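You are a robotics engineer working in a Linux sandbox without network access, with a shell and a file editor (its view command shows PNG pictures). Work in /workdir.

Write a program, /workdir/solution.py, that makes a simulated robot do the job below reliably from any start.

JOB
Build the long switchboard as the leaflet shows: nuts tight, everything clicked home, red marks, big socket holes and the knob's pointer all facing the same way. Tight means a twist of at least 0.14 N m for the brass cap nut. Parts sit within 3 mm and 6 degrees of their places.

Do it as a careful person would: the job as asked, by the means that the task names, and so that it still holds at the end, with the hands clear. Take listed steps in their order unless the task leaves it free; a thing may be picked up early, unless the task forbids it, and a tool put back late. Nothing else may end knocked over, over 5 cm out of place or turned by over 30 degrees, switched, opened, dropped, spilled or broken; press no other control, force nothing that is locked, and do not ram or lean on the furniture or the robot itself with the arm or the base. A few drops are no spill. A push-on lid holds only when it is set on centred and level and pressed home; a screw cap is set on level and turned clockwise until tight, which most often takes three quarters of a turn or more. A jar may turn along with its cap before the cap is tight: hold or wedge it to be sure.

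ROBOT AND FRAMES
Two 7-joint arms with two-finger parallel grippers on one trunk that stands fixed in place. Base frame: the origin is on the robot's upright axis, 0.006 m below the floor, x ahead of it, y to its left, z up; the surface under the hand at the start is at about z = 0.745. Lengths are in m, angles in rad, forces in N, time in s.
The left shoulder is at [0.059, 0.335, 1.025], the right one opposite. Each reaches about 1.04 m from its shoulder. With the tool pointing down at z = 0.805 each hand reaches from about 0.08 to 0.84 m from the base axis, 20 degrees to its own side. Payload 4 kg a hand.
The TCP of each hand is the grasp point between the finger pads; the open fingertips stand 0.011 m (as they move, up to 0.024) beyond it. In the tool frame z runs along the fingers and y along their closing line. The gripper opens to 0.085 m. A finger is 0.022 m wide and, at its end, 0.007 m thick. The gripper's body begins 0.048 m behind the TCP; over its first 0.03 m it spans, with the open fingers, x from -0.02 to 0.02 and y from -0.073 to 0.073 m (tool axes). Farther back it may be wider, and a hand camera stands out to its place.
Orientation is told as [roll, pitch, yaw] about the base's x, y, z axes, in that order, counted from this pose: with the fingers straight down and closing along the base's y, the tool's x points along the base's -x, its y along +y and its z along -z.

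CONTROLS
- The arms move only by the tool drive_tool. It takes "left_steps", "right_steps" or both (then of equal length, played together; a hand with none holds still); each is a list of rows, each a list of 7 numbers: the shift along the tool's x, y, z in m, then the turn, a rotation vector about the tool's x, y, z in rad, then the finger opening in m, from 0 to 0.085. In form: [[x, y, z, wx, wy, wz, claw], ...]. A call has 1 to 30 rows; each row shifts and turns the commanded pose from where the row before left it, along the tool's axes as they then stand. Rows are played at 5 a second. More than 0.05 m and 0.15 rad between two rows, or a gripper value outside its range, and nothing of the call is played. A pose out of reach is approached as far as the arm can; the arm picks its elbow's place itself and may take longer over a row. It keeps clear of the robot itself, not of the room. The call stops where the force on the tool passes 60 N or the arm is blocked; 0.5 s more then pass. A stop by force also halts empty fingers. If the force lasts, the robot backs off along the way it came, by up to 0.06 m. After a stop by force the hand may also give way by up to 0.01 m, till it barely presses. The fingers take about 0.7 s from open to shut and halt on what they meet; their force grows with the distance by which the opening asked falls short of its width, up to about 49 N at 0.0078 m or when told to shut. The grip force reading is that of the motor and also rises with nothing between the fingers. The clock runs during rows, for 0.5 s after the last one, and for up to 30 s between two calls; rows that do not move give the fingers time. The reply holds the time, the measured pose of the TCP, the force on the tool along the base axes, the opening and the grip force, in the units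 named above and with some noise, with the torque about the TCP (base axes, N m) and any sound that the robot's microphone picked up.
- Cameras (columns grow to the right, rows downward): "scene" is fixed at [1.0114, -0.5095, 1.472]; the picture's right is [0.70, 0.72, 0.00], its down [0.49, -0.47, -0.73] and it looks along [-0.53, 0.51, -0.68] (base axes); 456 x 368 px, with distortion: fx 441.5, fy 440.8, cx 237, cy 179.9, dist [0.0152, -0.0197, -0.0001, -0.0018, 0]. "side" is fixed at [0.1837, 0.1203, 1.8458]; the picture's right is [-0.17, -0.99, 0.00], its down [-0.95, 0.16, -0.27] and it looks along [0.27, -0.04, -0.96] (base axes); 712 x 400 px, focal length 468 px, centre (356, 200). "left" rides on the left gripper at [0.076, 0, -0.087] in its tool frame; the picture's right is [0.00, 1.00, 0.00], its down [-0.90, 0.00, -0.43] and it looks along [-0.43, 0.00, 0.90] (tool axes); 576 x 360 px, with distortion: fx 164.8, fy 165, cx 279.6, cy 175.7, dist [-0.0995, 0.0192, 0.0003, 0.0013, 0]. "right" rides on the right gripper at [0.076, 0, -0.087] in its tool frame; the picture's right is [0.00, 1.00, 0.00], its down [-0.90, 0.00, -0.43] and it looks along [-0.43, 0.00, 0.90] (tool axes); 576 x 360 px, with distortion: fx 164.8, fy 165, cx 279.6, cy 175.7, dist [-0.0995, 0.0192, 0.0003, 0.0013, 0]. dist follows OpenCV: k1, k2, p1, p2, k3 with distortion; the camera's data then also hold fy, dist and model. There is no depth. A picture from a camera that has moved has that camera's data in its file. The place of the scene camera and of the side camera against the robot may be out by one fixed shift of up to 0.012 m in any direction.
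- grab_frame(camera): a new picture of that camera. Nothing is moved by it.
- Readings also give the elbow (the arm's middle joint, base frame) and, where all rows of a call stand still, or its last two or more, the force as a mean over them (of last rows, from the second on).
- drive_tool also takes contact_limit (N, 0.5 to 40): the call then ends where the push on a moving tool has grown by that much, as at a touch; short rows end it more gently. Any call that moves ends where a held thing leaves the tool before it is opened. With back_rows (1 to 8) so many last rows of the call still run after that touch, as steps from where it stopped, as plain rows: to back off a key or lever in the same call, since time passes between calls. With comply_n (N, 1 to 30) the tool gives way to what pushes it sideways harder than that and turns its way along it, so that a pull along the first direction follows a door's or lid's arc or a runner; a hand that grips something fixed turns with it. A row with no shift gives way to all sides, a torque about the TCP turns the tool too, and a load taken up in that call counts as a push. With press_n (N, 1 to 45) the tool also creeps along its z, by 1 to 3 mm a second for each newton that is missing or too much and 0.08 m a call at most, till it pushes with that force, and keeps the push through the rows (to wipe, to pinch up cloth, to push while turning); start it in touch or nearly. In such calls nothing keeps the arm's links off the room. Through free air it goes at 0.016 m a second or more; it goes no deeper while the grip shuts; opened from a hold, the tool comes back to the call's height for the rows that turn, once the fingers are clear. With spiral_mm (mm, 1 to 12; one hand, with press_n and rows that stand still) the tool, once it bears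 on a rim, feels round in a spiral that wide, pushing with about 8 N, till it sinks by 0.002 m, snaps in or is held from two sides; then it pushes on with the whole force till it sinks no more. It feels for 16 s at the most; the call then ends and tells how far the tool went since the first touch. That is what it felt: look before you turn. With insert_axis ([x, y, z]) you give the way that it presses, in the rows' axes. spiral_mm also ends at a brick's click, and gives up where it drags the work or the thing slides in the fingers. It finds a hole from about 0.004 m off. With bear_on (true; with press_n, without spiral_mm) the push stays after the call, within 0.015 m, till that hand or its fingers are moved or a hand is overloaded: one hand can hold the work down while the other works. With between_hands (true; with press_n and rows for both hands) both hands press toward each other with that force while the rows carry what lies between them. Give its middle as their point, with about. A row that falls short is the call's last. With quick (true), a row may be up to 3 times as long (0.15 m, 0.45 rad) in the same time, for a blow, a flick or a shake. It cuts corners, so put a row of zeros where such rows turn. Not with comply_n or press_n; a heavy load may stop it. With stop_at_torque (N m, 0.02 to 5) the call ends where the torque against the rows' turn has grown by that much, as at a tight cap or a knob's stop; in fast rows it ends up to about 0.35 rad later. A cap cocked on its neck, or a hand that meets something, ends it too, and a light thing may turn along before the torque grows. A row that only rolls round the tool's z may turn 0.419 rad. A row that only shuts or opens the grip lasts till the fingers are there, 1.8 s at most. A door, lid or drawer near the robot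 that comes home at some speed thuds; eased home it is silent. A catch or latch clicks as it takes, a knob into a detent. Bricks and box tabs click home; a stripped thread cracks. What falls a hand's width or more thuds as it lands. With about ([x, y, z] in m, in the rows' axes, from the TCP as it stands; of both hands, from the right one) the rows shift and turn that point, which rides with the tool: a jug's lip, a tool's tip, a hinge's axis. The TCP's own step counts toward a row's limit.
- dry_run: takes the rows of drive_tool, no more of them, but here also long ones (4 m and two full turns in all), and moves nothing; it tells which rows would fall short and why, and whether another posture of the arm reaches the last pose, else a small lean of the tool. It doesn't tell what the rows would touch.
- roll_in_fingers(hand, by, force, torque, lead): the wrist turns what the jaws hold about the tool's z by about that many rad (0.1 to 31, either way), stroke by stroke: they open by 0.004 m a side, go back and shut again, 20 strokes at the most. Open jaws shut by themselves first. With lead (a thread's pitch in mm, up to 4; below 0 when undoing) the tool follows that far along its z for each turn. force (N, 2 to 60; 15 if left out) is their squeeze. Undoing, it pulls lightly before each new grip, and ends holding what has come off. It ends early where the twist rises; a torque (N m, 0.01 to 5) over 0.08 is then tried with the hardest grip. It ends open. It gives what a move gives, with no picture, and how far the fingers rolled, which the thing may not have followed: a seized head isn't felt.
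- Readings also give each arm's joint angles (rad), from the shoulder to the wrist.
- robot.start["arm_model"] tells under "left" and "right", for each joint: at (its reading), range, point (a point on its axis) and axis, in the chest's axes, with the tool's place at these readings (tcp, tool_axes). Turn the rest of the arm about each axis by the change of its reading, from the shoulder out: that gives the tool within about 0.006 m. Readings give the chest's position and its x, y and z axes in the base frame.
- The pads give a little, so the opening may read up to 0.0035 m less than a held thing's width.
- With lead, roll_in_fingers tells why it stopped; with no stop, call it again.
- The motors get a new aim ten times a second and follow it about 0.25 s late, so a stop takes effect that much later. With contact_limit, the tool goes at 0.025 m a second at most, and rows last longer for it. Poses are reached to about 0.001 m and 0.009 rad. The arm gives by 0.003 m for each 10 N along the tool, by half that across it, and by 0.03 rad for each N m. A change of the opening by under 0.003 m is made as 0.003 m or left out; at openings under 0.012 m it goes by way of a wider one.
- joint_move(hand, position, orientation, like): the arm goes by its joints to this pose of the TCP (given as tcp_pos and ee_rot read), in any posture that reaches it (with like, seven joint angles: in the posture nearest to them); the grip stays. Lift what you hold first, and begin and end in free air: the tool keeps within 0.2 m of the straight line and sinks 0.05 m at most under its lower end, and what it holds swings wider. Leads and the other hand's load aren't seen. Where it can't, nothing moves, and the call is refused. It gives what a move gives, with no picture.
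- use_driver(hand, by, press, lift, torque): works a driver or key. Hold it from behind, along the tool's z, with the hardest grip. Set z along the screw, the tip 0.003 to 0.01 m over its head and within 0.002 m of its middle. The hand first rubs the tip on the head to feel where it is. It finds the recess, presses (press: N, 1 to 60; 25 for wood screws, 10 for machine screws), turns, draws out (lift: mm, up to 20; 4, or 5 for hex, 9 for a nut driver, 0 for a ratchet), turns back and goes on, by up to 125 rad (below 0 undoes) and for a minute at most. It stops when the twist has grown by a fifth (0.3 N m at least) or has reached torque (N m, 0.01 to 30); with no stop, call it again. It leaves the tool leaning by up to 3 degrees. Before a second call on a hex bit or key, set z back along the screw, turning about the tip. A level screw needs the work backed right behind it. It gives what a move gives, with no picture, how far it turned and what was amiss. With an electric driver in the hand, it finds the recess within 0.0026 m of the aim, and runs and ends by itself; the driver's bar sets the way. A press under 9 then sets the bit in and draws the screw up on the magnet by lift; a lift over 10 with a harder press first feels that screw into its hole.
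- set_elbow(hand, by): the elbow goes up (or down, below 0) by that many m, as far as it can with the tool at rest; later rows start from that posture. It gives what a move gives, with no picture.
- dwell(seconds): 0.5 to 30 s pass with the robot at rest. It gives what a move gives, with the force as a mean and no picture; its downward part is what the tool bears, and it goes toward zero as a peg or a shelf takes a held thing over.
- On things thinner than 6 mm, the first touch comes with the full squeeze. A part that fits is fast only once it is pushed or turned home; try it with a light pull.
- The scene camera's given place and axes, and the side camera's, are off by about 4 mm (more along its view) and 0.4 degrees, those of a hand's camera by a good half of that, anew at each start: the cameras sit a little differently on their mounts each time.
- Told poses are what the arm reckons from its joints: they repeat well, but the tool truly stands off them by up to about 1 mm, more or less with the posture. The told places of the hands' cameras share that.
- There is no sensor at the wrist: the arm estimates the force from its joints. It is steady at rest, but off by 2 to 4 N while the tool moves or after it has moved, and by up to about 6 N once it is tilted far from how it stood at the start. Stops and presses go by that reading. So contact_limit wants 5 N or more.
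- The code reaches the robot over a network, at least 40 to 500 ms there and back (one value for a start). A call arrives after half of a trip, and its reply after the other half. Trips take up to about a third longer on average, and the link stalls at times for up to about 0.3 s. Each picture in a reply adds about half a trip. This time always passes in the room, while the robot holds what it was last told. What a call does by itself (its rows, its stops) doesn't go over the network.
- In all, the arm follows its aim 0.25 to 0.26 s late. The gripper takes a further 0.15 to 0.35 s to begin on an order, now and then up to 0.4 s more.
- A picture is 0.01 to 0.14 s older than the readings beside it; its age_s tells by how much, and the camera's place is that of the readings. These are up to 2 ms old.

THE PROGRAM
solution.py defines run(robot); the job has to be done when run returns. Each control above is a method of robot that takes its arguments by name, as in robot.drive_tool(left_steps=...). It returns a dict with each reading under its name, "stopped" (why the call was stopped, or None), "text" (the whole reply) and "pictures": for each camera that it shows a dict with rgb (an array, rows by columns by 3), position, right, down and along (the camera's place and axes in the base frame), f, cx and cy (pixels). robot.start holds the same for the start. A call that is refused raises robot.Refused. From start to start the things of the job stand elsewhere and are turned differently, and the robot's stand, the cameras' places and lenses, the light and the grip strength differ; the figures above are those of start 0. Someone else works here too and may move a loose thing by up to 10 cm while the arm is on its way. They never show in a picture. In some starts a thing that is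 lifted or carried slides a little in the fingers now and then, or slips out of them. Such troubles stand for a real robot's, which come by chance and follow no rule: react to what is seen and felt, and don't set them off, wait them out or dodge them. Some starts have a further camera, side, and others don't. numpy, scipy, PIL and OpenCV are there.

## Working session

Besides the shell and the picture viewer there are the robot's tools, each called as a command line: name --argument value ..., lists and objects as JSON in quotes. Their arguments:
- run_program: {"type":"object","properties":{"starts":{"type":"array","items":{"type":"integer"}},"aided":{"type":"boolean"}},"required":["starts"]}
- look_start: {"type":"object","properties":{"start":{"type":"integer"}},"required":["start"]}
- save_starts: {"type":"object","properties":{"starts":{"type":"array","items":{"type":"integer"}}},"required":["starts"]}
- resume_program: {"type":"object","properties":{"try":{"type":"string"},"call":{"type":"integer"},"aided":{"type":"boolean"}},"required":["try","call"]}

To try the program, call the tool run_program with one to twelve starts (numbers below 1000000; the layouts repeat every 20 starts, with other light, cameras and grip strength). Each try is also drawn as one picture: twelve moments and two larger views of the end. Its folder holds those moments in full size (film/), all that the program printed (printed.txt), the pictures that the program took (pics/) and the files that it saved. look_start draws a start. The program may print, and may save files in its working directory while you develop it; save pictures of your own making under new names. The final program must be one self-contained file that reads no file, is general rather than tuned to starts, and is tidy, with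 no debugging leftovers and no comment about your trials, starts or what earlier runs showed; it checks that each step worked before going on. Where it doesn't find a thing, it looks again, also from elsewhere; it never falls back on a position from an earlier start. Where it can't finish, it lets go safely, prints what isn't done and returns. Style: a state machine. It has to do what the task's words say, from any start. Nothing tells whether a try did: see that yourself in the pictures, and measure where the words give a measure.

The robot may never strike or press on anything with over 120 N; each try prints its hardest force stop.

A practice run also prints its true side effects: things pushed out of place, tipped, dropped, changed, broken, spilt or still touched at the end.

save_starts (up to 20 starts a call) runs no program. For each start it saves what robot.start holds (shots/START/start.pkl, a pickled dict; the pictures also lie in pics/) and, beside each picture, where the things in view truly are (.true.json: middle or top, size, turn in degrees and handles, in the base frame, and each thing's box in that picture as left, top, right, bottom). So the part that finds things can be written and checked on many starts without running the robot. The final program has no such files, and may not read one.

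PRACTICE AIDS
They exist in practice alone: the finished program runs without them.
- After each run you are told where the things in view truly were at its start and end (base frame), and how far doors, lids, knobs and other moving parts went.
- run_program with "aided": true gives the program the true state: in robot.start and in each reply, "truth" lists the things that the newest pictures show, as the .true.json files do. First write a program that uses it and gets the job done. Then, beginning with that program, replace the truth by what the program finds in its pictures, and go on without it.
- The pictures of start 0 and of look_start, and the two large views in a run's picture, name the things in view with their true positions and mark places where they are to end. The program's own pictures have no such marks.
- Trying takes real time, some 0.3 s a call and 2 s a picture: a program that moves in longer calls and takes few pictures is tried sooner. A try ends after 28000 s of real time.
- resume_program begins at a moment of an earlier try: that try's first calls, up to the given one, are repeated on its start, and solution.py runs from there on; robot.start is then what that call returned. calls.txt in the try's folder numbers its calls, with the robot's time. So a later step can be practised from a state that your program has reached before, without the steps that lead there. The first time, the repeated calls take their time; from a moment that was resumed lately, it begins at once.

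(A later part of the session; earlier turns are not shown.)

```bash
cd /workdir && wc -l src/*.py && cat src/00*.py src/70*.py
```

```text
    93 src/00_head.py
    61 src/05_hand_shape.py
   102 src/10_camera.py
   114 src/15_edges.py
   297 src/20_arms.py
    94 src/30_board.py
   180 src/35_shapes.py
   174 src/40_bench.py
   218 src/45_recognise.py
   134 src/50_stock.py
   246 src/55_grasps.py
   191 src/60_skills.py
   448 src/70_builder.py
  2352 total
"""Builds the long switchboard with two arms and their hand cameras."""
import re
from contextlib import suppress
from dataclasses import dataclass, replace
from enum import Enum, auto
from functools import cached_property, lru_cache
from itertools import product

import cv2
import numpy as np
from scipy import ndimage
from scipy.optimize import linear_sum_assignment
from scipy.spatial.transform import Rotation

cv2.setNumThreads(1)

MM = 0.001
HANDS = ("left", "right")
X, Y, Z = np.eye(3)


# ---------------------------------------------------------------------------
# Geometry
# ---------------------------------------------------------------------------

def ramp(values, zero, one):
    return np.clip((values - zero) / (one - zero), 0, 1)


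def turn(vector):
    """Rotation matrix (or matrices) of a rotation vector in rad."""
    return Rotation.from_rotvec(vector).as_matrix()


def spin(axis, degrees):
    """Rotation matrix about a unit axis."""
    return turn(np.asarray(axis) * np.radians(degrees))


def turn_vector(matrix):
    return Rotation.from_matrix(matrix).as_rotvec()


def unit(vector):
    vector = np.asarray(vector)
    return vector / np.maximum(np.linalg.norm(vector, axis=-1, keepdims=True), 1e-12)


def degrees_between(a, b):
    return float(np.degrees(np.arccos(np.clip(unit(a) @ unit(b), -1, 1))))


class Pose:
    """A rigid placement: origin p and axes R (columns); on the left of @ it may also be a stack of them."""

    def __init__(self, p=(0, 0, 0), R=None):
        self.p = np.array(p, float)
        self.R = np.eye(3) if R is None else np.array(R, float)

    def __matmul__(self, other):
        return Pose(self.p + self.R @ other.p, self.R @ other.R)

    def __call__(self, points):
        return np.asarray(points) @ self.R.T + self.p

    @property
    def inverse(self):
        return Pose(-self.R.T @ self.p, self.R.T)

    @property
    def tilt(self):
        return degrees_between(self.R[:, 2], Z)

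    def shifted(self, by):
        return Pose(self.p + by, self.R)

    def nudged(self, step):
        """Shifted by step[:3] and turned by step[3:6], both in the outer frame."""
        return Pose(self.p + step[:3], turn(step[3:6]) @ self.R)

    def toward(self, other, share):
        return self.nudged(share * np.r_[other.p - self.p, turn_vector(other.R @ self.R.T)])

    def gap(self, other):
        """Distance in m and angle in degrees to another pose."""
        return (float(np.linalg.norm(self.p - other.p)),
                float(np.degrees(np.linalg.norm(turn_vector(self.R.T @ other.R)))))


def stacked(poses):
    return Pose([pose.p for pose in poses], [pose.R for pose in poses])


# ---------------------------------------------------------------------------
# The state machine
# ---------------------------------------------------------------------------

MOST_SETBACKS, MOST_STOPOVERS = 8, 10
POINTER_TOLERANCE = 2.5

# For the left hand, and mirrored for the right: places to look for the kit from, in the base frame,
# and places of the camera in the plate's frame, each with the hand's turn and roll
LOOKOUTS = ((0.5, 0.25), (0.4, 0.4), (0.6, 0.2))
CALIBRATION_VIEWS = ((-0.16, 0.06, 0.17, 90, 0), (-0.02, 0.1, 0.17, 90, 0), (-0.1, 0.08, 0.2, 0, -30),
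                     (0.13, 0.04, 0.18, -90, 0))


class State(Enum):
    FIND_KIT = auto()
    CALIBRATE = auto()
    SURVEY = auto()
    CHOOSE = auto()
    LOCATE = auto()
    PICK = auto()
    SET_DOWN = auto()
    ALIGN = auto()
    INSERT = auto()
    FASTEN = auto()
    POINT = auto()
    TICK_OFF = auto()
    RECOVER = auto()
    REVISIT = auto()
    FINISH = auto()
    DONE = auto()


@dataclass(eq=False)
class Job:
    """A part to fit: its kind, where its top belongs (mm from the middle of the plate's top), and what it goes on.

    Once it was left in its seat, seated counts how many more times it is felt for there before it is sought elsewhere.
    """
    kind: str
    x: float
    z: float
    needs: str = "plate"
    stopovers: int = 0
    setbacks: float = 0
    seated: int = 0

    def __str__(self):
        return f"{self.kind} at {self.x:+.0f} mm"


def leaflet():
    """The jobs in the leaflet's order."""
    slot = dict(SLOTS)
    return [Job("plate", 0, 0, "box"), Job("nut", STUD_X, 13.7), Job("nut", -STUD_X, 13.7),
            *(Job(kind, x, FLANGE) for step in ("socket", "switch", "holder", "lamp", "fan")
              for kind, x in SLOTS if kind == step),
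            Job("knob", slot["fan"], 22, "fan"), Job("carrier", slot["holder"], 17.3, "holder")]


class Builder:
    """Each state is a method of the same name that returns the next state or raises a Setback."""

    def __init__(self, robot):
        self.rig = Rig(robot)
        self.views = [View(arm.camera, robot.start["pictures"][arm.name], arm.width) for arm in self.rig.arms]
        self.jobs, self.failed = leaflet(), []
        self.plate, self.scale = None, 1.0
        self.bench = self.stock = None
        self.surveys = self.sought_in_vain = 0
        self.plan = self.hold = None

    def run(self):
        state = State.FIND_KIT
        while state is not State.DONE:
            state = self.step(state)

    def step(self, state):
        try:
            return getattr(self, state.name.lower())()
        except (Setback, ValueError) as setback:
            print(f"{self.job}, {state.name}: {setback}")
            self.job.setbacks += 1
            if isinstance(setback, Astray) and self.job.seated:
                self.job.seated -= 1
            return State.RECOVER if self.job.setbacks < MOST_SETBACKS + 3 else State.FINISH

    # ---- what the states share ----

    @property
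    def job(self):
        return self.jobs[0]

    @property
    def arm(self):
        return self.plan.arm

    @property
    def seat(self):
        if self.job.kind == "plate":
            return self.bench.pose(0, 0, PLATE_THICKNESS)
        return self.plate @ Pose(np.array([self.job.x, 0, self.job.z]) * MM * self.scale)

    @property
    def seated_tool(self):
        """Where the tool is when the held part is in its seat, turned the way that was planned."""
        seat = min(equivalent_seats(self.seat, self.job.kind), key=lambda pose: pose.gap(self.plan.goal)[1])
        return seat @ self.hold.inverse

    def terrain(self, without=None):
        return Terrain(self.bench, self.stock.obstacles(without))

    def best_plan(self, parts):
        fee = 10 + 4 * self.job.stopovers
        plans = [Planner(self.rig.arms, self.terrain(part), part, self.seat, fee).best() for part in parts]
        if not any(plans):
            for arm in self.rig.arms:
                arm.shunned.clear()
            for part in parts:
                self.stock.forget(part)
            raise Setback("there is no way to take it")
        return min(filter(None, plans), key=lambda plan: plan.cost)

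    def park(self, arm):
        goal = parking_pose(arm)
        if arm.pose.gap(goal)[0] > 0.02:
            arm.untangle()
            arm.rise_clear()
            arm.opening = WIDE_OPEN
            arm.go(goal, quick=True)

    def make_room_for(self, arm):
        self.park(next(other for other in self.rig.arms if other is not arm))
        arm.untangle()

    def travel(self, goal, opening):
        """Bring the empty hand over everything to a pose, changing its opening on the way."""
        up, *onward = self.terrain().route(self.arm, goal, np.vstack(hand_clouds(*sorted([self.arm.opening, opening]))))
        self.arm.go(up)
        self.arm.grip(opening)
        self.arm.go(*onward, quick=True)
        self.arm.raise_elbow()

    def look_around(self, point, R):
        """Three close views of a point, with the hand turned about like these axes and another way after a setback."""
        views, heading = [], np.degrees(heading_of(R)) + (0, 45, -45)[int(self.job.setbacks) % 3]
        for tool in viewpoints(self.arm, self.terrain(), point, heading):
            self.travel(tool, WIDE_OPEN)
            views.append(self.arm.look())
        return views

    def carry(self, goal):
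        cloud = np.vstack([*hand_clouds(*[self.plan.grasp.width] * 2), self.hold(self.plan.part.shape.cloud[::20])])
        self.arm.go(*self.terrain().route(self.arm, goal, cloud))
        self.arm.raise_elbow()
        if not self.arm.holding:
            raise Setback("it slipped out of the fingers")

    def porch(self, tool):
        """From the tool's pose at the seat, the pose in front of the box in which part and seat are both in view."""
        return tool.shifted(self.bench.box.R @ [0, -0.105, 0.04])

    def plate_in(self, views, guess, spread):
        """The plate's pose near a guess, by those of its edges that are still free, or None."""
        fitted = self.stock.fitted if self.stock else []
        filled = [self.plate.inverse(part.pose.p)[0] / MM / self.scale for part in fitted]
        free = [cutout for cutout, (_, x) in zip(CUTOUTS, SLOTS) if not np.isclose(x, filled, atol=10).any()]
        plate, fit = refit(views, guess, self.scale, [(sum(free, PLATE_RIM), BLUE)], spread)
        return plate if fit.share > 0.35 else None

    def note_plate(self, plate):
        """Once it is on the box, the plate tells where the whole kit has slid to."""
        self.plate, box = plate, self.bench.box
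        if self.job.kind != "plate":
            self.bench.box = Pose([*plate.p[:2], box.p[2]], axes_along(box.R[:, 2], plate.R[:, 1]))

    def seek_plate(self, arm):
        """Find the plate where it was last seen, on its battens, on the box or leaning against it."""
        planes = [self.bench.pose(*PLATE_ON_BATTENS)]
        planes += [self.bench.pose(0, -38, 2) @ Pose(R=spin(X, tilt)) for tilt in (0, 25, 35, 45, 55, 65)]
        for height in (0.17, 0.27):
            views = []
            for x in (-0.14, -0.03):
                arm.go(camera_over(arm, self.bench.box, [x * arm.side, -0.05, height], 180 + 90 * arm.side),
                       quick=True, exact=False)
                views.append(arm.look())
            guesses = [self.plate] + [spot_plate(view, plane) for view in views for plane in planes]
            if plate := self.plate_in(views, likeliest_plate(views, guesses, self.scale), ANYHOW):
                return self.note_plate(plate)
        raise Setback("the plate is not in sight")

    def check_plate(self):
        self.seek_plate(self.arm)
        holes = np.outer([-STUD_X, STUD_X], X) * MM * self.scale
        if np.linalg.norm(self.plate(holes) - self.seat(holes), axis=1).max() > 4 * MM:
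            raise Astray("it does not lie flat on the box")
        self.plate = self.seat
        self.bench.mount_plate()

    def click_home(self):
        """Press until it clicks; a part that clicked on its way in must be felt to lie flush."""
        opening = ON_FLANGE_ENDS if self.job.kind in CUTOUT_SIZE else SHUT
        axes = centring_axes if self.job.kind == "knob" else touching_axes
        if not press_home(self.arm, self.seat, opening, axes, (0.18, 0.28, 0.1)[int(self.job.setbacks) % 3]):
            if not self.rig.clicks or height_over_seat(self.arm, self.seat, self.plate, opening) > 0.7 * MM:
                raise Setback("it did not click home")

    # ---- the states ----

    def find_kit(self):
        """Find the plate in the views at hand, or else from high above, and get its rough pose and size."""
        views, self.views = self.views, []
        if not plate_on_table(views):
            x, y = LOOKOUTS[int(self.job.setbacks) % len(LOOKOUTS)]
            self.rig.go({arm: Pose([x, y * arm.side, TABLE_HEIGHT + 0.3], pointing_down(180)) for arm in self.rig.arms})
            views = [arm.look() for arm in self.rig.arms]
        if not (guess := plate_on_table(views)):
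            raise Setback("the kit is not in sight")
        self.rig.table = guess
        self.rig.go({arm: camera_over(arm, guess, [-0.25 * arm.side, 0.03, 0.28], 180) for arm in self.rig.arms},
                    quick=True, exact=False)
        views += [arm.look() for arm in self.rig.arms]
        self.plate, self.scale, _ = calibrate(views, plate_on_table(views), 1.0, PLATE_RIM, (10, 10, 6, 4, 2))
        return State.CALIBRATE

    def calibrate(self):
        """Find how the cameras sit on the hands by looking at the plate and by touching it; then find the box."""
        views = []
        for arm in self.rig.arms:
            self.make_room_for(arm)
            for x, y, z, turned, roll in CALIBRATION_VIEWS:
                arm.go(camera_over(arm, self.plate, [x * arm.side, y, z], 180 + turned * arm.side, roll * arm.side),
                       quick=True, exact=False)
                views.append(arm.look())
        plate, scale, _ = calibrate(views, self.plate, self.scale, PLATE_RIM, (7, 7, 4, 2))
        self.plate, self.scale, fit = calibrate(views, plate, scale, PLATE_EDGES, (2, 1.5, 1.5))
        if fit.share < 0.5:
            raise Setback("the pictures of it do not agree")
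        self.rig.table = box = self.plate @ Pose(-PLATE_ON_BATTENS * MM * self.scale)
        for arm in reversed(self.rig.arms):
            self.make_room_for(arm)
            batten = Pose(X * -BATTEN_X * arm.side * MM * self.scale)
            arm.go(Pose(self.plate(batten.p) + Z * 0.08, touching_axes(arm, self.plate @ batten)), quick=True)
            self.plate = self.plate_in([arm.look()], self.plate, SLIGHTLY)
            if not self.plate:
                raise Setback("it is not where it was")
            height = touch(arm, self.plate @ batten, BESIDE_CUTOUTS, below=0.007)
            rise(arm, 0.07)
            if abs(height) > 4 * MM:
                raise Setback("touch and sight do not agree")
            arm.camera.mount = arm.camera.mount.shifted(-Z * height)
        box, fit = refit(views, box, self.scale, [(BOX_EDGES, ORANGE)], SLIGHTLY)
        if fit.share < 0.25:
            raise Setback("the box is not in sight")
        self.bench = Bench(box, self.scale)
        self.stock = Stock(self.bench, [job.kind for job in self.jobs[1:]])
        return State.SURVEY

    def survey(self):
        """Sweep both cameras over the bench, along another zigzag each time."""
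        views = []
        for arm in self.rig.arms:
            self.park(arm)
        for step in range(9):
            x, y = step / 16 - 0.25, (-0.13, 0.01)[(step + self.surveys) % 2]
            z = 0.125 if self.job.kind == "plate" else 0.155
            self.rig.go({arm: camera_over(arm, self.bench.box, [x - 0.28 * arm.side, y, z], 180 + 90 * arm.side)
                         for arm in self.rig.arms}, quick=True, exact=False)
            views += [arm.look() for arm in self.rig.arms]
        if not self.surveys:
            self.bench.balance(views)
            self.bench.chart_surroundings(views)
        self.stock.update(views)
        self.surveys, self.sought_in_vain = self.surveys + 1, self.stock.missing
        return State.CHOOSE

    def choose(self):
        while self.jobs and (self.job.setbacks >= MOST_SETBACKS or self.job.stopovers >= MOST_STOPOVERS
                             or self.job.needs in [job.kind for job in self.failed]):
            self.failed.append(self.jobs.pop(0))
        if not self.jobs:
            return State.FINISH
        plate = Part(self.stock.shapes["plate"], self.plate)
        parts = [part for part in [plate, *self.stock.loose] if part.kind == self.job.kind]
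        if not parts or self.stock.missing > self.sought_in_vain:
            self.job.setbacks += 2 * (not parts)
            return State.SURVEY
        self.plan = self.best_plan(parts)
        return State.LOCATE

    def locate(self):
        """Look closely at the chosen part and plan anew for how it lies now."""
        arm, part = self.arm, self.plan.part
        self.make_room_for(arm)
        if part.kind == "plate" or self.job.setbacks >= 1:
            self.seek_plate(arm)
        if part.kind == "plate":
            self.plan = self.best_plan([Part(part.shape, self.plate)])
            return State.PICK
        views = self.look_around(part.centre, self.plan.pick.R)
        self.stock.forget(part)
        others = self.stock.loose
        self.stock.update(views, part.centre)
        found = [seen for seen in self.stock.loose if seen not in others and seen.kind == self.job.kind
                 and np.linalg.norm(seen.centre - part.centre) < 0.03]
        if not found:
            self.job.setbacks += 1
            return State.CHOOSE
        self.plan = self.best_plan(found)
        if np.linalg.norm(self.plan.part.centre - part.centre) > 12 * MM and self.job.setbacks < MOST_SETBACKS:
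            self.job.setbacks += 0.3
            return State.LOCATE
        return State.PICK

    def pick(self):
        arm, plan = self.arm, self.plan
        self.make_room_for(arm)
        onward = [self.porch(plan.place)] * plan.fits + [plan.place.shifted(Z * 0.04), plan.place]
        beyond_reach = arm.first_out_of_reach([backed_off(plan.pick), plan.pick, plan.pick.shifted(Z * 0.05), *onward])
        if beyond_reach:
            arm.shunned.append(min(plan.pick, plan.place, key=beyond_reach.gap))
            self.job.setbacks += 0.2
            self.plan = self.best_plan([plan.part])
            return State.PICK if self.job.setbacks < MOST_SETBACKS else State.CHOOSE
        self.travel(backed_off(plan.pick), plan.grasp.opening)
        self.hold = take(arm, plan)
        self.stock.forget(plan.part)
        return State.ALIGN if plan.fits else State.SET_DOWN

    def set_down(self):
        tool = self.plan.goal @ self.hold.inverse
        self.carry(tool.shifted(Z * 0.012))
        put_down(self.arm, tool, self.plan.grasp.opening)
        self.leave_at(self.plan.goal)
        self.job.stopovers += 1
        return State.CHOOSE

    def leave_at(self, pose):
        """Note that the part is out of the hand and about where it must be."""
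        self.plan, self.hold = replace(self.plan, part=replace(self.plan.part, pose=pose)), None
        if self.job.kind == "plate":
            self.plate = pose
        else:
            self.stock.expect(self.plan.part)

    def align(self):
        """From in front of the box, see where the seat is now."""
        self.carry(self.porch(self.seated_tool))
        view = self.arm.look()
        if self.job.kind == "plate":
            held, _ = refit([view], view.tool @ self.hold, self.scale, [(PLATE_EDGES, BLUE)], SLIGHTLY)
            self.hold = view.tool.inverse @ held
            self.bench.box, _ = refit([view], self.bench.box, self.scale, [(BOX_EDGES, ORANGE)], SIDEWAYS)
            return State.INSERT
        plate = self.plate_in([view], self.plate, SIDEWAYS)
        if plate and plate.gap(self.plate)[0] < 3.5 * MM:
            self.note_plate(self.plate.toward(plate, 0.6))
        else:
            self.seek_plate(self.arm)
        return State.INSERT

    def insert(self):
        tool = self.seated_tool
        self.carry(tool.shifted(Z * 0.022))
        self.rig.clicks = 0
        slide_in(self.arm, tool, ON_THE_RIM[self.job.kind] * MM)
        self.leave_at(tool @ self.hold)
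        self.job.seated = 2
        let_go(self.arm, tool, self.plan.grasp.opening)
        return State.FASTEN

    def fasten(self):
        if self.job.kind == "plate":
            self.check_plate()
        elif self.job.kind == "nut":
            screw_tight(self.arm, self.seat, self.plate, self.plan.grasp.width)
        else:
            self.click_home()
        return State.POINT if self.job.kind == "knob" else State.TICK_OFF

    def point(self):
        """Look where the knob points, and turn it until it faces the way of the red marks."""
        arm, seat, width = self.arm, self.seat, self.plan.grasp.width
        above = fingertips_on(seat.p + Z * HOVER, touching_axes(arm, seat), width)
        for _ in range(5):
            degrees = pointer_turn(self.look_around(seat.p, above.R), replace(self.plan.part, pose=seat))
            if degrees is None:
                raise Astray("its pointer is not in sight")
            if abs(degrees) < POINTER_TOLERANCE:
                return State.TICK_OFF
            self.travel(above, width + FINGER_ROOM)
            twist(arm, seat, width, -np.clip(degrees, -60, 60))
        raise Setback("it does not turn with the fingers")

    def tick_off(self):
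        if self.jobs.pop(0).kind != "plate":
            self.stock.note_fitted(self.plan.part)
        for arm in self.rig.arms:
            arm.shunned.clear()
        return State.CHOOSE

    def recover(self):
        """Put back what is held, get the hand clear, and look where the part has got to."""
        if not self.stock:
            for arm in self.rig.arms:
                self.park(arm)
                arm.camera.mount = arm.camera.told_mount
            return State.FIND_KIT
        if not self.plan:
            return State.CHOOSE
        arm = self.arm
        arm.drive(arm.rest(4))
        if self.hold and arm.holding:
            self.plan = replace(self.plan, goal=self.plan.part.pose)
            return State.SET_DOWN
        if self.hold:
            fallen = arm.pose @ self.hold
            spot = self.bench.local(fallen(self.plan.part.shape.centre))
            self.leave_at(fallen.shifted(Z * (self.bench.height[cells_under(spot)] + 10 - spot[2]) * MM))
        arm.grip(max(arm.opening, self.plan.grasp.opening))
        arm.go(backed_off(arm.pose), exact=False)
        if self.job.setbacks >= MOST_SETBACKS:
            return State.CHOOSE
        if self.job.seated:
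            return State.REVISIT
        return State.LOCATE if self.job.kind == "plate" or self.plan.part in self.stock.loose else State.CHOOSE

    def revisit(self):
        """See whether the plate has shifted, and come back over the part that was left in its seat."""
        self.seek_plate(self.arm)
        self.travel(backed_off(self.plan.place), self.plan.grasp.opening)
        return State.FASTEN

    def finish(self):
        for arm in self.rig.arms:
            try:
                if arm.holding:
                    put_down(arm, arm.aim.shifted(-Z * 0.085), self.plan.grasp.opening)
                self.park(arm)
            except Setback as setback:
                print(f"The {arm.name} hand is not parked: {setback}")
        undone = self.failed + self.jobs
        print(f"Not done: {', '.join(map(str, undone))}." if undone else "The switchboard is built.")
        return State.DONE


def run(robot):
    Builder(robot).run()
```

run_program --starts '[84,85,86,87,88,89,90,91]'

```text
start 84: the program ran to its end; ended at 1747 s after 913 calls; force stops 0; side effects: none; picture: runs/038_start84/film.png
truly, at the start (base frame, m): long cover plate middle [0.455, 0.02, 0.767], turned -94.0 degrees; brass cap nut middle [0.626, -0.321, 0.748], turned -107.0 degrees; brass cap nut middle [0.35, -0.227, 0.748], turned 144.0 degrees; clip-in socket middle [0.546, -0.209, 0.764], turned -94.0 degrees; clip-in socket middle [0.342, -0.293, 0.751], turned -92.0 degrees; clip-in switch middle [0.653, 0.306, 0.752], turned -174.0 degrees; clip-in switch middle [0.662, 0.217, 0.75], turned 148.0 degrees; clip-in switch middle [0.579, 0.283, 0.766], turned -94.0 degrees; clip-in switch middle [0.575, 0.231, 0.766], turned -94.0 degrees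; clip-in switch middle [0.443, 0.307, 0.765], turned -168.0 degrees; fuse holder middle [0.503, 0.44, 0.751], turned -79.0 degrees; pilot lamp module middle [0.433, 0.464, 0.752], turned -147.0 degrees; fan speed module middle [0.492, -0.342, 0.769], turned -36.0 degrees; fuse carrier middle [0.353, -0.162, 0.748], turned 172.0 degrees; fan speed knob middle [0.635, -0.235, 0.749], turned -130.0 degrees; long varnished back box middle [0.561, 0.013, 0.781], turned -94.0 degrees
truly, at the end (base frame, m): long cover plate middle [0.561, 0.013, 0.798], turned -94.0 degrees; brass cap nut middle [0.552, -0.145, 0.806], turned 72.0 degrees; brass cap nut middle [0.571, 0.17, 0.806], turned -70.0 degrees; clip-in socket middle [0.563, 0.045, 0.794], turned -94.0 degrees; clip-in socket middle [0.558, -0.042, 0.794], turned -94.0 degrees; clip-in switch middle [0.566, 0.1, 0.795], turned -94.0 degrees; clip-in switch middle [0.556, -0.075, 0.795], turned -94.0 degrees; clip-in switch middle [0.561, 0.013, 0.795], turned -94.0 degrees; clip-in switch middle [0.565, 0.078, 0.795], turned -93.0 degrees; clip-in switch middle [0.56, -0.009, 0.795], turned -94.0 degrees; fuse holder middle [0.569, 0.143, 0.794], turned 87.0 degrees; pilot lamp module middle [0.568, 0.122, 0.795], turned 87.0 degrees; fan speed module middle [0.553, -0.107, 0.8], turned -94.0 degrees; fuse carrier middle [0.569, 0.143, 0.804], turned -93.0 degrees; fan speed knob middle [0.553, -0.107, 0.812], turned -94.0 degrees; yellow link plug middle [0.514, -0.493, 0.746], turned 90.0 degrees
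nut at +163 mm, PICK: it slipped out of the fingers
socket at -34 mm, ALIGN: it slipped out of the fingers
The switchboard is built.

start 85: the program ran to its end; ended at 2066 s after 980 calls; force stops 0; side effects: none; picture: runs/038_start85/film.png
truly, at the start (base frame, m): long cover plate middle [0.465, 0.073, 0.775], turned -89.0 degrees; brass cap nut middle [0.671, -0.202, 0.755], turned -59.0 degrees; brass cap nut middle [0.574, -0.231, 0.767], turned 4.0 degrees; clip-in socket middle [0.623, -0.143, 0.771], turned -105.0 degrees; clip-in socket middle [0.628, -0.345, 0.759], turned 102.0 degrees; clip-in switch middle [0.563, 0.446, 0.773], turned -89.0 degrees; clip-in switch middle [0.564, 0.395, 0.773], turned 91.0 degrees; clip-in switch middle [0.645, 0.446, 0.76], turned -151.0 degrees; clip-in switch middle [0.619, 0.348, 0.771], turned -119.0 degrees; clip-in switch middle [0.42, 0.379, 0.771], turned -3.0 degrees; fuse holder middle [0.343, 0.222, 0.759], turned 2.0 degrees; pilot lamp module middle [0.452, 0.53, 0.76], turned 11.0 degrees; fan speed module middle [0.452, -0.324, 0.776], turned -27.0 degrees; fuse carrier middle [0.398, -0.149, 0.767], turned -131.0 degrees; fan speed knob middle [0.381, -0.193, 0.761], turned 83.0 degrees; long varnished back box middle [0.57, 0.076, 0.788], turned -89.0 degrees
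truly, at the end (base frame, m): long cover plate middle [0.571, 0.076, 0.805], turned -89.0 degrees; brass cap nut middle [0.575, -0.081, 0.813], turned -22.0 degrees; brass cap nut middle [0.567, 0.231, 0.813], turned 92.0 degrees; clip-in socket middle [0.572, 0.022, 0.801], turned -89.0 degrees; clip-in socket middle [0.57, 0.108, 0.801], turned -89.0 degrees; clip-in switch middle [0.571, 0.054, 0.802], turned -88.0 degrees; clip-in switch middle [0.571, 0.076, 0.802], turned -89.0 degrees; clip-in switch middle [0.569, 0.141, 0.802], turned -88.0 degrees; clip-in switch middle [0.573, -0.011, 0.802], turned -89.0 degrees; clip-in switch middle [0.568, 0.162, 0.802], turned -88.0 degrees; fuse holder middle [0.567, 0.205, 0.801], turned 91.0 degrees; pilot lamp module middle [0.568, 0.184, 0.802], turned -88.0 degrees; fan speed module middle [0.574, -0.043, 0.807], turned -88.0 degrees; fuse carrier middle [0.567, 0.205, 0.811], turned -88.0 degrees; fan speed knob middle [0.574, -0.043, 0.819], turned -91.0 degrees; yellow link plug middle [0.555, 0.583, 0.754], turned 118.0 degrees
switch at +90 mm, PICK: the fingers closed to 0 mm instead of 32 mm
The switchboard is built.

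start 86: the program ran to its end; ended at 2116 s after 941 calls; force stops 0; side effects: none; picture: runs/038_start86/film.png
truly, at the start (base frame, m): long cover plate middle [0.48, 0.078, 0.771], turned -95.0 degrees; brass cap nut middle [0.445, -0.177, 0.763], turned -77.0 degrees; brass cap nut middle [0.486, -0.216, 0.763], turned 172.0 degrees; clip-in socket middle [0.661, -0.08, 0.755], turned -15.0 degrees; clip-in socket middle [0.467, -0.343, 0.762], turned 176.0 degrees; clip-in switch middle [0.611, 0.422, 0.769], turned -169.0 degrees; clip-in switch middle [0.716, 0.408, 0.757], turned 3.0 degrees; clip-in switch middle [0.682, 0.247, 0.757], turned -21.0 degrees; clip-in switch middle [0.687, 0.345, 0.762], turned -78.0 degrees; clip-in switch middle [0.43, 0.313, 0.768], turned 85.0 degrees; fuse holder middle [0.538, 0.526, 0.755], turned -116.0 degrees; pilot lamp module middle [0.452, 0.386, 0.768], turned -4.0 degrees; fan speed module middle [0.645, -0.248, 0.761], turned 12.0 degrees; fuse carrier middle [0.579, -0.39, 0.752], turned 172.0 degrees; fan speed knob middle [0.365, -0.297, 0.759], turned -86.0 degrees; switchboard kit board middle [0.527, 0.074, 0.759], turned -95.0 degrees
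truly, at the end (base frame, m): long cover plate middle [0.586, 0.07, 0.802], turned -95.0 degrees; brass cap nut middle [0.599, 0.228, 0.81], turned 32.0 degrees; brass cap nut middle [0.574, -0.087, 0.81], turned -106.0 degrees; clip-in socket middle [0.589, 0.102, 0.798], turned -95.0 degrees; clip-in socket middle [0.582, 0.015, 0.798], turned -94.0 degrees; clip-in switch middle [0.585, 0.048, 0.799], turned -95.0 degrees; clip-in switch middle [0.579, -0.018, 0.799], turned -95.0 degrees; clip-in switch middle [0.592, 0.135, 0.799], turned -95.0 degrees; clip-in switch middle [0.586, 0.07, 0.799], turned -94.0 degrees; clip-in switch middle [0.593, 0.157, 0.799], turned -94.0 degrees; fuse holder middle [0.597, 0.201, 0.798], turned 85.0 degrees; pilot lamp module middle [0.595, 0.179, 0.799], turned -95.0 degrees; fan speed module middle [0.577, -0.05, 0.804], turned -95.0 degrees; fuse carrier middle [0.597, 0.201, 0.808], turned -95.0 degrees; fan speed knob middle [0.577, -0.05, 0.817], turned -95.0 degrees; yellow link plug middle [0.622, -0.459, 0.75], turned 36.0 degrees
switch at -90 mm, ALIGN: it slipped out of the fingers
The switchboard is built.

start 87: the program ran to its end; ended at 1760 s after 846 calls; force stops 0; side effects: none; picture: runs/038_start87/film.png
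truly, at the start (base frame, m): long cover plate middle [0.516, 0.003, 0.768], turned -84.0 degrees; brass cap nut middle [0.485, -0.327, 0.759], turned 103.0 degrees; brass cap nut middle [0.453, -0.354, 0.748], turned 19.0 degrees; clip-in socket middle [0.651, -0.213, 0.765], turned -84.0 degrees; clip-in socket middle [0.742, -0.232, 0.751], turned 29.0 degrees; clip-in switch middle [0.582, 0.4, 0.766], turned -84.0 degrees; clip-in switch middle [0.675, 0.411, 0.752], turned 39.0 degrees; clip-in switch middle [0.594, 0.293, 0.766], turned -84.0 degrees; clip-in switch middle [0.697, 0.252, 0.75], turned -171.0 degrees; clip-in switch middle [0.415, 0.076, 0.752], turned 154.0 degrees; fuse holder middle [0.622, 0.481, 0.751], turned -121.0 degrees; pilot lamp module middle [0.436, 0.405, 0.765], turned -98.0 degrees; fan speed module middle [0.727, -0.421, 0.762], turned 87.0 degrees; fuse carrier middle [0.413, 0.005, 0.748], turned 20.0 degrees; fan speed knob middle [0.613, -0.402, 0.76], turned 116.0 degrees; long varnished back box middle [0.625, 0.016, 0.782], turned -84.0 degrees
truly, at the end (base frame, m): long cover plate middle [0.625, 0.016, 0.799], turned -84.0 degrees; brass cap nut middle [0.644, -0.146, 0.807], turned 57.0 degrees; brass cap nut middle [0.607, 0.177, 0.807], turned 29.0 degrees; clip-in socket middle [0.632, -0.04, 0.795], turned -84.0 degrees; clip-in socket middle [0.621, 0.05, 0.795], turned -84.0 degrees; clip-in switch middle [0.628, -0.006, 0.797], turned -84.0 degrees; clip-in switch middle [0.615, 0.106, 0.797], turned -84.0 degrees; clip-in switch middle [0.618, 0.083, 0.797], turned -84.0 degrees; clip-in switch middle [0.635, -0.074, 0.797], turned -84.0 degrees; clip-in switch middle [0.625, 0.016, 0.797], turned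 -84.0 degrees; fuse holder middle [0.61, 0.15, 0.795], turned 96.0 degrees; pilot lamp module middle [0.613, 0.128, 0.797], turned 97.0 degrees; fan speed module middle [0.639, -0.107, 0.801], turned -84.0 degrees; fuse carrier middle [0.61, 0.15, 0.806], turned 96.0 degrees; fan speed knob middle [0.639, -0.107, 0.814], turned -84.0 degrees; yellow link plug middle [0.554, 0.603, 0.746], turned 88.0 degrees
nut at -163 mm, PICK: the fingers closed to 0 mm instead of 18 mm
The switchboard is built.

start 88: the program ran to its end; ended at 1985 s after 1062 calls; force stops 1, the hardest at 60 N; side effects: none; picture: runs/038_start88/film.png
truly, at the start (base frame, m): long cover plate middle [0.614, -0.009, 0.763], turned -83.0 degrees; brass cap nut middle [0.675, -0.379, 0.755], turned -179.0 degrees; brass cap nut middle [0.697, -0.324, 0.755], turned 43.0 degrees; clip-in socket middle [0.746, -0.218, 0.761], turned -83.0 degrees; clip-in socket middle [0.853, -0.356, 0.747], turned 60.0 degrees; clip-in switch middle [0.765, 0.315, 0.749], turned 96.0 degrees; clip-in switch middle [0.682, 0.324, 0.762], turned 97.0 degrees; clip-in switch middle [0.75, 0.237, 0.76], turned 137.0 degrees; clip-in switch middle [0.763, 0.386, 0.749], turned -177.0 degrees; clip-in switch middle [0.481, 0.417, 0.746], turned -100.0 degrees; fuse holder middle [0.499, 0.206, 0.747], turned -2.0 degrees; pilot lamp module middle [0.617, 0.298, 0.761], turned 25.0 degrees; fan speed module middle [0.763, -0.365, 0.767], turned -83.0 degrees; fuse carrier middle [0.708, -0.43, 0.744], turned -39.0 degrees; fan speed knob middle [0.591, -0.388, 0.756], turned -84.0 degrees; switchboard kit board middle [0.661, -0.003, 0.752], turned -83.0 degrees
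truly, at the end (base frame, m): long cover plate middle [0.72, 0.004, 0.794], turned -83.0 degrees; brass cap nut middle [0.675, -0.379, 0.755], turned -179.0 degrees; brass cap nut middle [0.701, 0.16, 0.802], turned 35.0 degrees; clip-in socket middle [0.716, 0.037, 0.79], turned -83.0 degrees; clip-in socket middle [0.726, -0.05, 0.79], turned -83.0 degrees; clip-in switch middle [0.712, 0.069, 0.791], turned -83.0 degrees; clip-in switch middle [0.71, 0.091, 0.791], turned -84.0 degrees; clip-in switch middle [0.72, 0.004, 0.791], turned -84.0 degrees; clip-in switch middle [0.722, -0.018, 0.791], turned -83.0 degrees; clip-in switch middle [0.73, -0.082, 0.791], turned -83.0 degrees; fuse holder middle [0.705, 0.134, 0.79], turned -83.0 degrees; pilot lamp module middle [0.707, 0.112, 0.791], turned -84.0 degrees; fan speed module middle [0.733, -0.115, 0.796], turned -84.0 degrees; fuse carrier middle [0.705, 0.134, 0.8], turned -83.0 degrees; fan speed knob middle [0.733, -0.115, 0.808], turned -85.0 degrees; yellow link plug middle [0.696, 0.575, 0.742], turned 138.0 degrees
plate at +0 mm, FASTEN: it does not lie flat on the box
nut at +163 mm, CHOOSE: there is no way to take it
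nut at +163 mm, CHOOSE: there is no way to take it
nut at +163 mm, CHOOSE: there is no way to take it
socket at -34 mm, PICK: the fingers closed to 0 mm instead of 30 mm
Not done: nut at +163 mm.

start 89: the program ran to its end; ended at 1761 s after 916 calls; force stops 0; side effects: none; picture: runs/038_start89/film.png
truly, at the start (base frame, m): long cover plate middle [0.371, 0.102, 0.763], turned -85.0 degrees; brass cap nut middle [0.394, -0.148, 0.755], turned 42.0 degrees; brass cap nut middle [0.565, -0.302, 0.755], turned 37.0 degrees; clip-in socket middle [0.503, -0.118, 0.76], turned -85.0 degrees; clip-in socket middle [0.598, -0.184, 0.747], turned -153.0 degrees; clip-in switch middle [0.541, 0.503, 0.748], turned 166.0 degrees; clip-in switch middle [0.577, 0.373, 0.748], turned 177.0 degrees; clip-in switch middle [0.45, 0.443, 0.762], turned -106.0 degrees; clip-in switch middle [0.46, 0.339, 0.762], turned -85.0 degrees; clip-in switch middle [0.43, 0.554, 0.748], turned 52.0 degrees; fuse holder middle [0.288, 0.369, 0.759], turned -62.0 degrees; pilot lamp module middle [0.26, 0.253, 0.748], turned 180.0 degrees; fan speed module middle [0.374, -0.301, 0.765], turned 9.0 degrees; fuse carrier middle [0.291, -0.125, 0.743], turned -153.0 degrees; fan speed knob middle [0.44, -0.176, 0.756], turned -72.0 degrees; long varnished back box middle [0.481, 0.113, 0.778], turned -85.0 degrees
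truly, at the end (base frame, m): long cover plate middle [0.481, 0.113, 0.795], turned -85.0 degrees; brass cap nut middle [0.466, 0.276, 0.803], turned -50.0 degrees; brass cap nut middle [0.496, -0.051, 0.803], turned -122.0 degrees; clip-in socket middle [0.486, 0.056, 0.791], turned -85.0 degrees; clip-in socket middle [0.478, 0.147, 0.791], turned -85.0 degrees; clip-in switch middle [0.472, 0.203, 0.793], turned -85.0 degrees; clip-in switch middle [0.489, 0.022, 0.793], turned -85.0 degrees; clip-in switch middle [0.483, 0.09, 0.793], turned -84.0 degrees; clip-in switch middle [0.474, 0.181, 0.793], turned -84.0 degrees; clip-in switch middle [0.481, 0.113, 0.793], turned -85.0 degrees; fuse holder middle [0.468, 0.249, 0.791], turned -85.0 degrees; pilot lamp module middle [0.47, 0.226, 0.793], turned -85.0 degrees; fan speed module middle [0.492, -0.012, 0.798], turned -85.0 degrees; fuse carrier middle [0.468, 0.249, 0.802], turned -85.0 degrees; fan speed knob middle [0.492, -0.012, 0.81], turned -84.0 degrees; yellow link plug middle [0.432, 0.613, 0.741], turned 131.0 degrees
switch at +90 mm, LOCATE: there is no way to take it
The switchboard is built.

start 90: the program ran to its end; ended at 1866 s after 956 calls; force stops 0; side effects: none; picture: runs/038_start90/film.png
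truly, at the start (base frame, m): long cover plate middle [0.609, 0.005, 0.761], turned -84.0 degrees; brass cap nut middle [0.614, -0.32, 0.753], turned -50.0 degrees; brass cap nut middle [0.543, -0.364, 0.741], turned -165.0 degrees; clip-in socket middle [0.739, -0.21, 0.758], turned -84.0 degrees; clip-in socket middle [0.841, -0.346, 0.745], turned 35.0 degrees; clip-in switch middle [0.772, 0.363, 0.754], turned 95.0 degrees; clip-in switch middle [0.683, 0.364, 0.759], turned 99.0 degrees; clip-in switch middle [0.775, 0.225, 0.746], turned -158.0 degrees; clip-in switch middle [0.692, 0.271, 0.759], turned -105.0 degrees; clip-in switch middle [0.581, 0.327, 0.759], turned -41.0 degrees; fuse holder middle [0.671, 0.472, 0.745], turned -11.0 degrees; pilot lamp module middle [0.754, 0.445, 0.746], turned 76.0 degrees; fan speed module middle [0.753, -0.36, 0.764], turned -84.0 degrees; fuse carrier middle [0.515, -0.009, 0.741], turned 158.0 degrees; fan speed knob middle [0.653, -0.399, 0.754], turned 71.0 degrees; switchboard kit board middle [0.657, 0.009, 0.749], turned -84.0 degrees
truly, at the end (base frame, m): long cover plate middle [0.716, 0.016, 0.792], turned -85.0 degrees; brass cap nut middle [0.732, -0.144, 0.8], turned -122.0 degrees; brass cap nut middle [0.702, 0.175, 0.8], turned 70.0 degrees; clip-in socket middle [0.713, 0.049, 0.788], turned -84.0 degrees; clip-in socket middle [0.722, -0.039, 0.788], turned -84.0 degrees; clip-in switch middle [0.725, -0.072, 0.789], turned -85.0 degrees; clip-in switch middle [0.71, 0.082, 0.789], turned -84.0 degrees; clip-in switch middle [0.708, 0.104, 0.789], turned -85.0 degrees; clip-in switch middle [0.716, 0.016, 0.789], turned -85.0 degrees; clip-in switch middle [0.718, -0.006, 0.789], turned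 -85.0 degrees; fuse holder middle [0.704, 0.149, 0.788], turned -85.0 degrees; pilot lamp module middle [0.706, 0.126, 0.789], turned -85.0 degrees; fan speed module middle [0.728, -0.105, 0.794], turned -85.0 degrees; fuse carrier middle [0.704, 0.149, 0.798], turned -85.0 degrees; fan speed knob middle [0.728, -0.105, 0.807], turned -84.0 degrees; yellow link plug middle [0.673, 0.569, 0.739], turned 137.0 degrees
The switchboard is built.

start 91: the program ran to its end; ended at 1772 s after 843 calls; force stops 0; side effects: none; picture: runs/038_start91/film.png
truly, at the start (base frame, m): long cover plate middle [0.579, 0.08, 0.767], turned -86.0 degrees; brass cap nut middle [0.764, -0.179, 0.759], turned 160.0 degrees; brass cap nut middle [0.657, -0.217, 0.759], turned -179.0 degrees; clip-in socket middle [0.701, -0.139, 0.765], turned -86.0 degrees; clip-in socket middle [0.545, -0.305, 0.763], turned 29.0 degrees; clip-in switch middle [0.662, 0.466, 0.766], turned -86.0 degrees; clip-in switch middle [0.669, 0.313, 0.766], turned -25.0 degrees; clip-in switch middle [0.666, 0.392, 0.766], turned 98.0 degrees; clip-in switch middle [0.751, 0.451, 0.75], turned 30.0 degrees; clip-in switch middle [0.496, 0.228, 0.764], turned 24.0 degrees; fuse holder middle [0.46, 0.433, 0.751], turned 53.0 degrees; pilot lamp module middle [0.538, 0.526, 0.753], turned 2.0 degrees; fan speed module middle [0.626, -0.301, 0.769], turned 39.0 degrees; fuse carrier middle [0.513, -0.049, 0.759], turned 134.0 degrees; fan speed knob middle [0.615, -0.186, 0.76], turned -175.0 degrees; switchboard kit board middle [0.627, 0.083, 0.755], turned -86.0 degrees
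truly, at the end (base frame, m): long cover plate middle [0.687, 0.086, 0.798], turned -86.0 degrees; brass cap nut middle [0.677, 0.245, 0.806], turned 23.0 degrees; brass cap nut middle [0.697, -0.074, 0.806], turned -9.0 degrees; clip-in socket middle [0.691, 0.031, 0.794], turned -87.0 degrees; clip-in socket middle [0.685, 0.119, 0.794], turned -87.0 degrees; clip-in switch middle [0.687, 0.086, 0.796], turned -86.0 degrees; clip-in switch middle [0.689, 0.064, 0.796], turned -86.0 degrees; clip-in switch middle [0.683, 0.152, 0.796], turned -87.0 degrees; clip-in switch middle [0.693, -0.003, 0.796], turned -87.0 degrees; clip-in switch middle [0.682, 0.174, 0.796], turned -86.0 degrees; fuse holder middle [0.679, 0.218, 0.794], turned -87.0 degrees; pilot lamp module middle [0.681, 0.196, 0.796], turned -87.0 degrees; fan speed module middle [0.695, -0.036, 0.801], turned -86.0 degrees; fuse carrier middle [0.679, 0.218, 0.805], turned -87.0 degrees; fan speed knob middle [0.695, -0.036, 0.813], turned -89.0 degrees; yellow link plug middle [0.721, 0.658, 0.746], turned 127.0 degrees
nut at +163 mm, PICK: it slipped out of the fingers
The switchboard is built.
```

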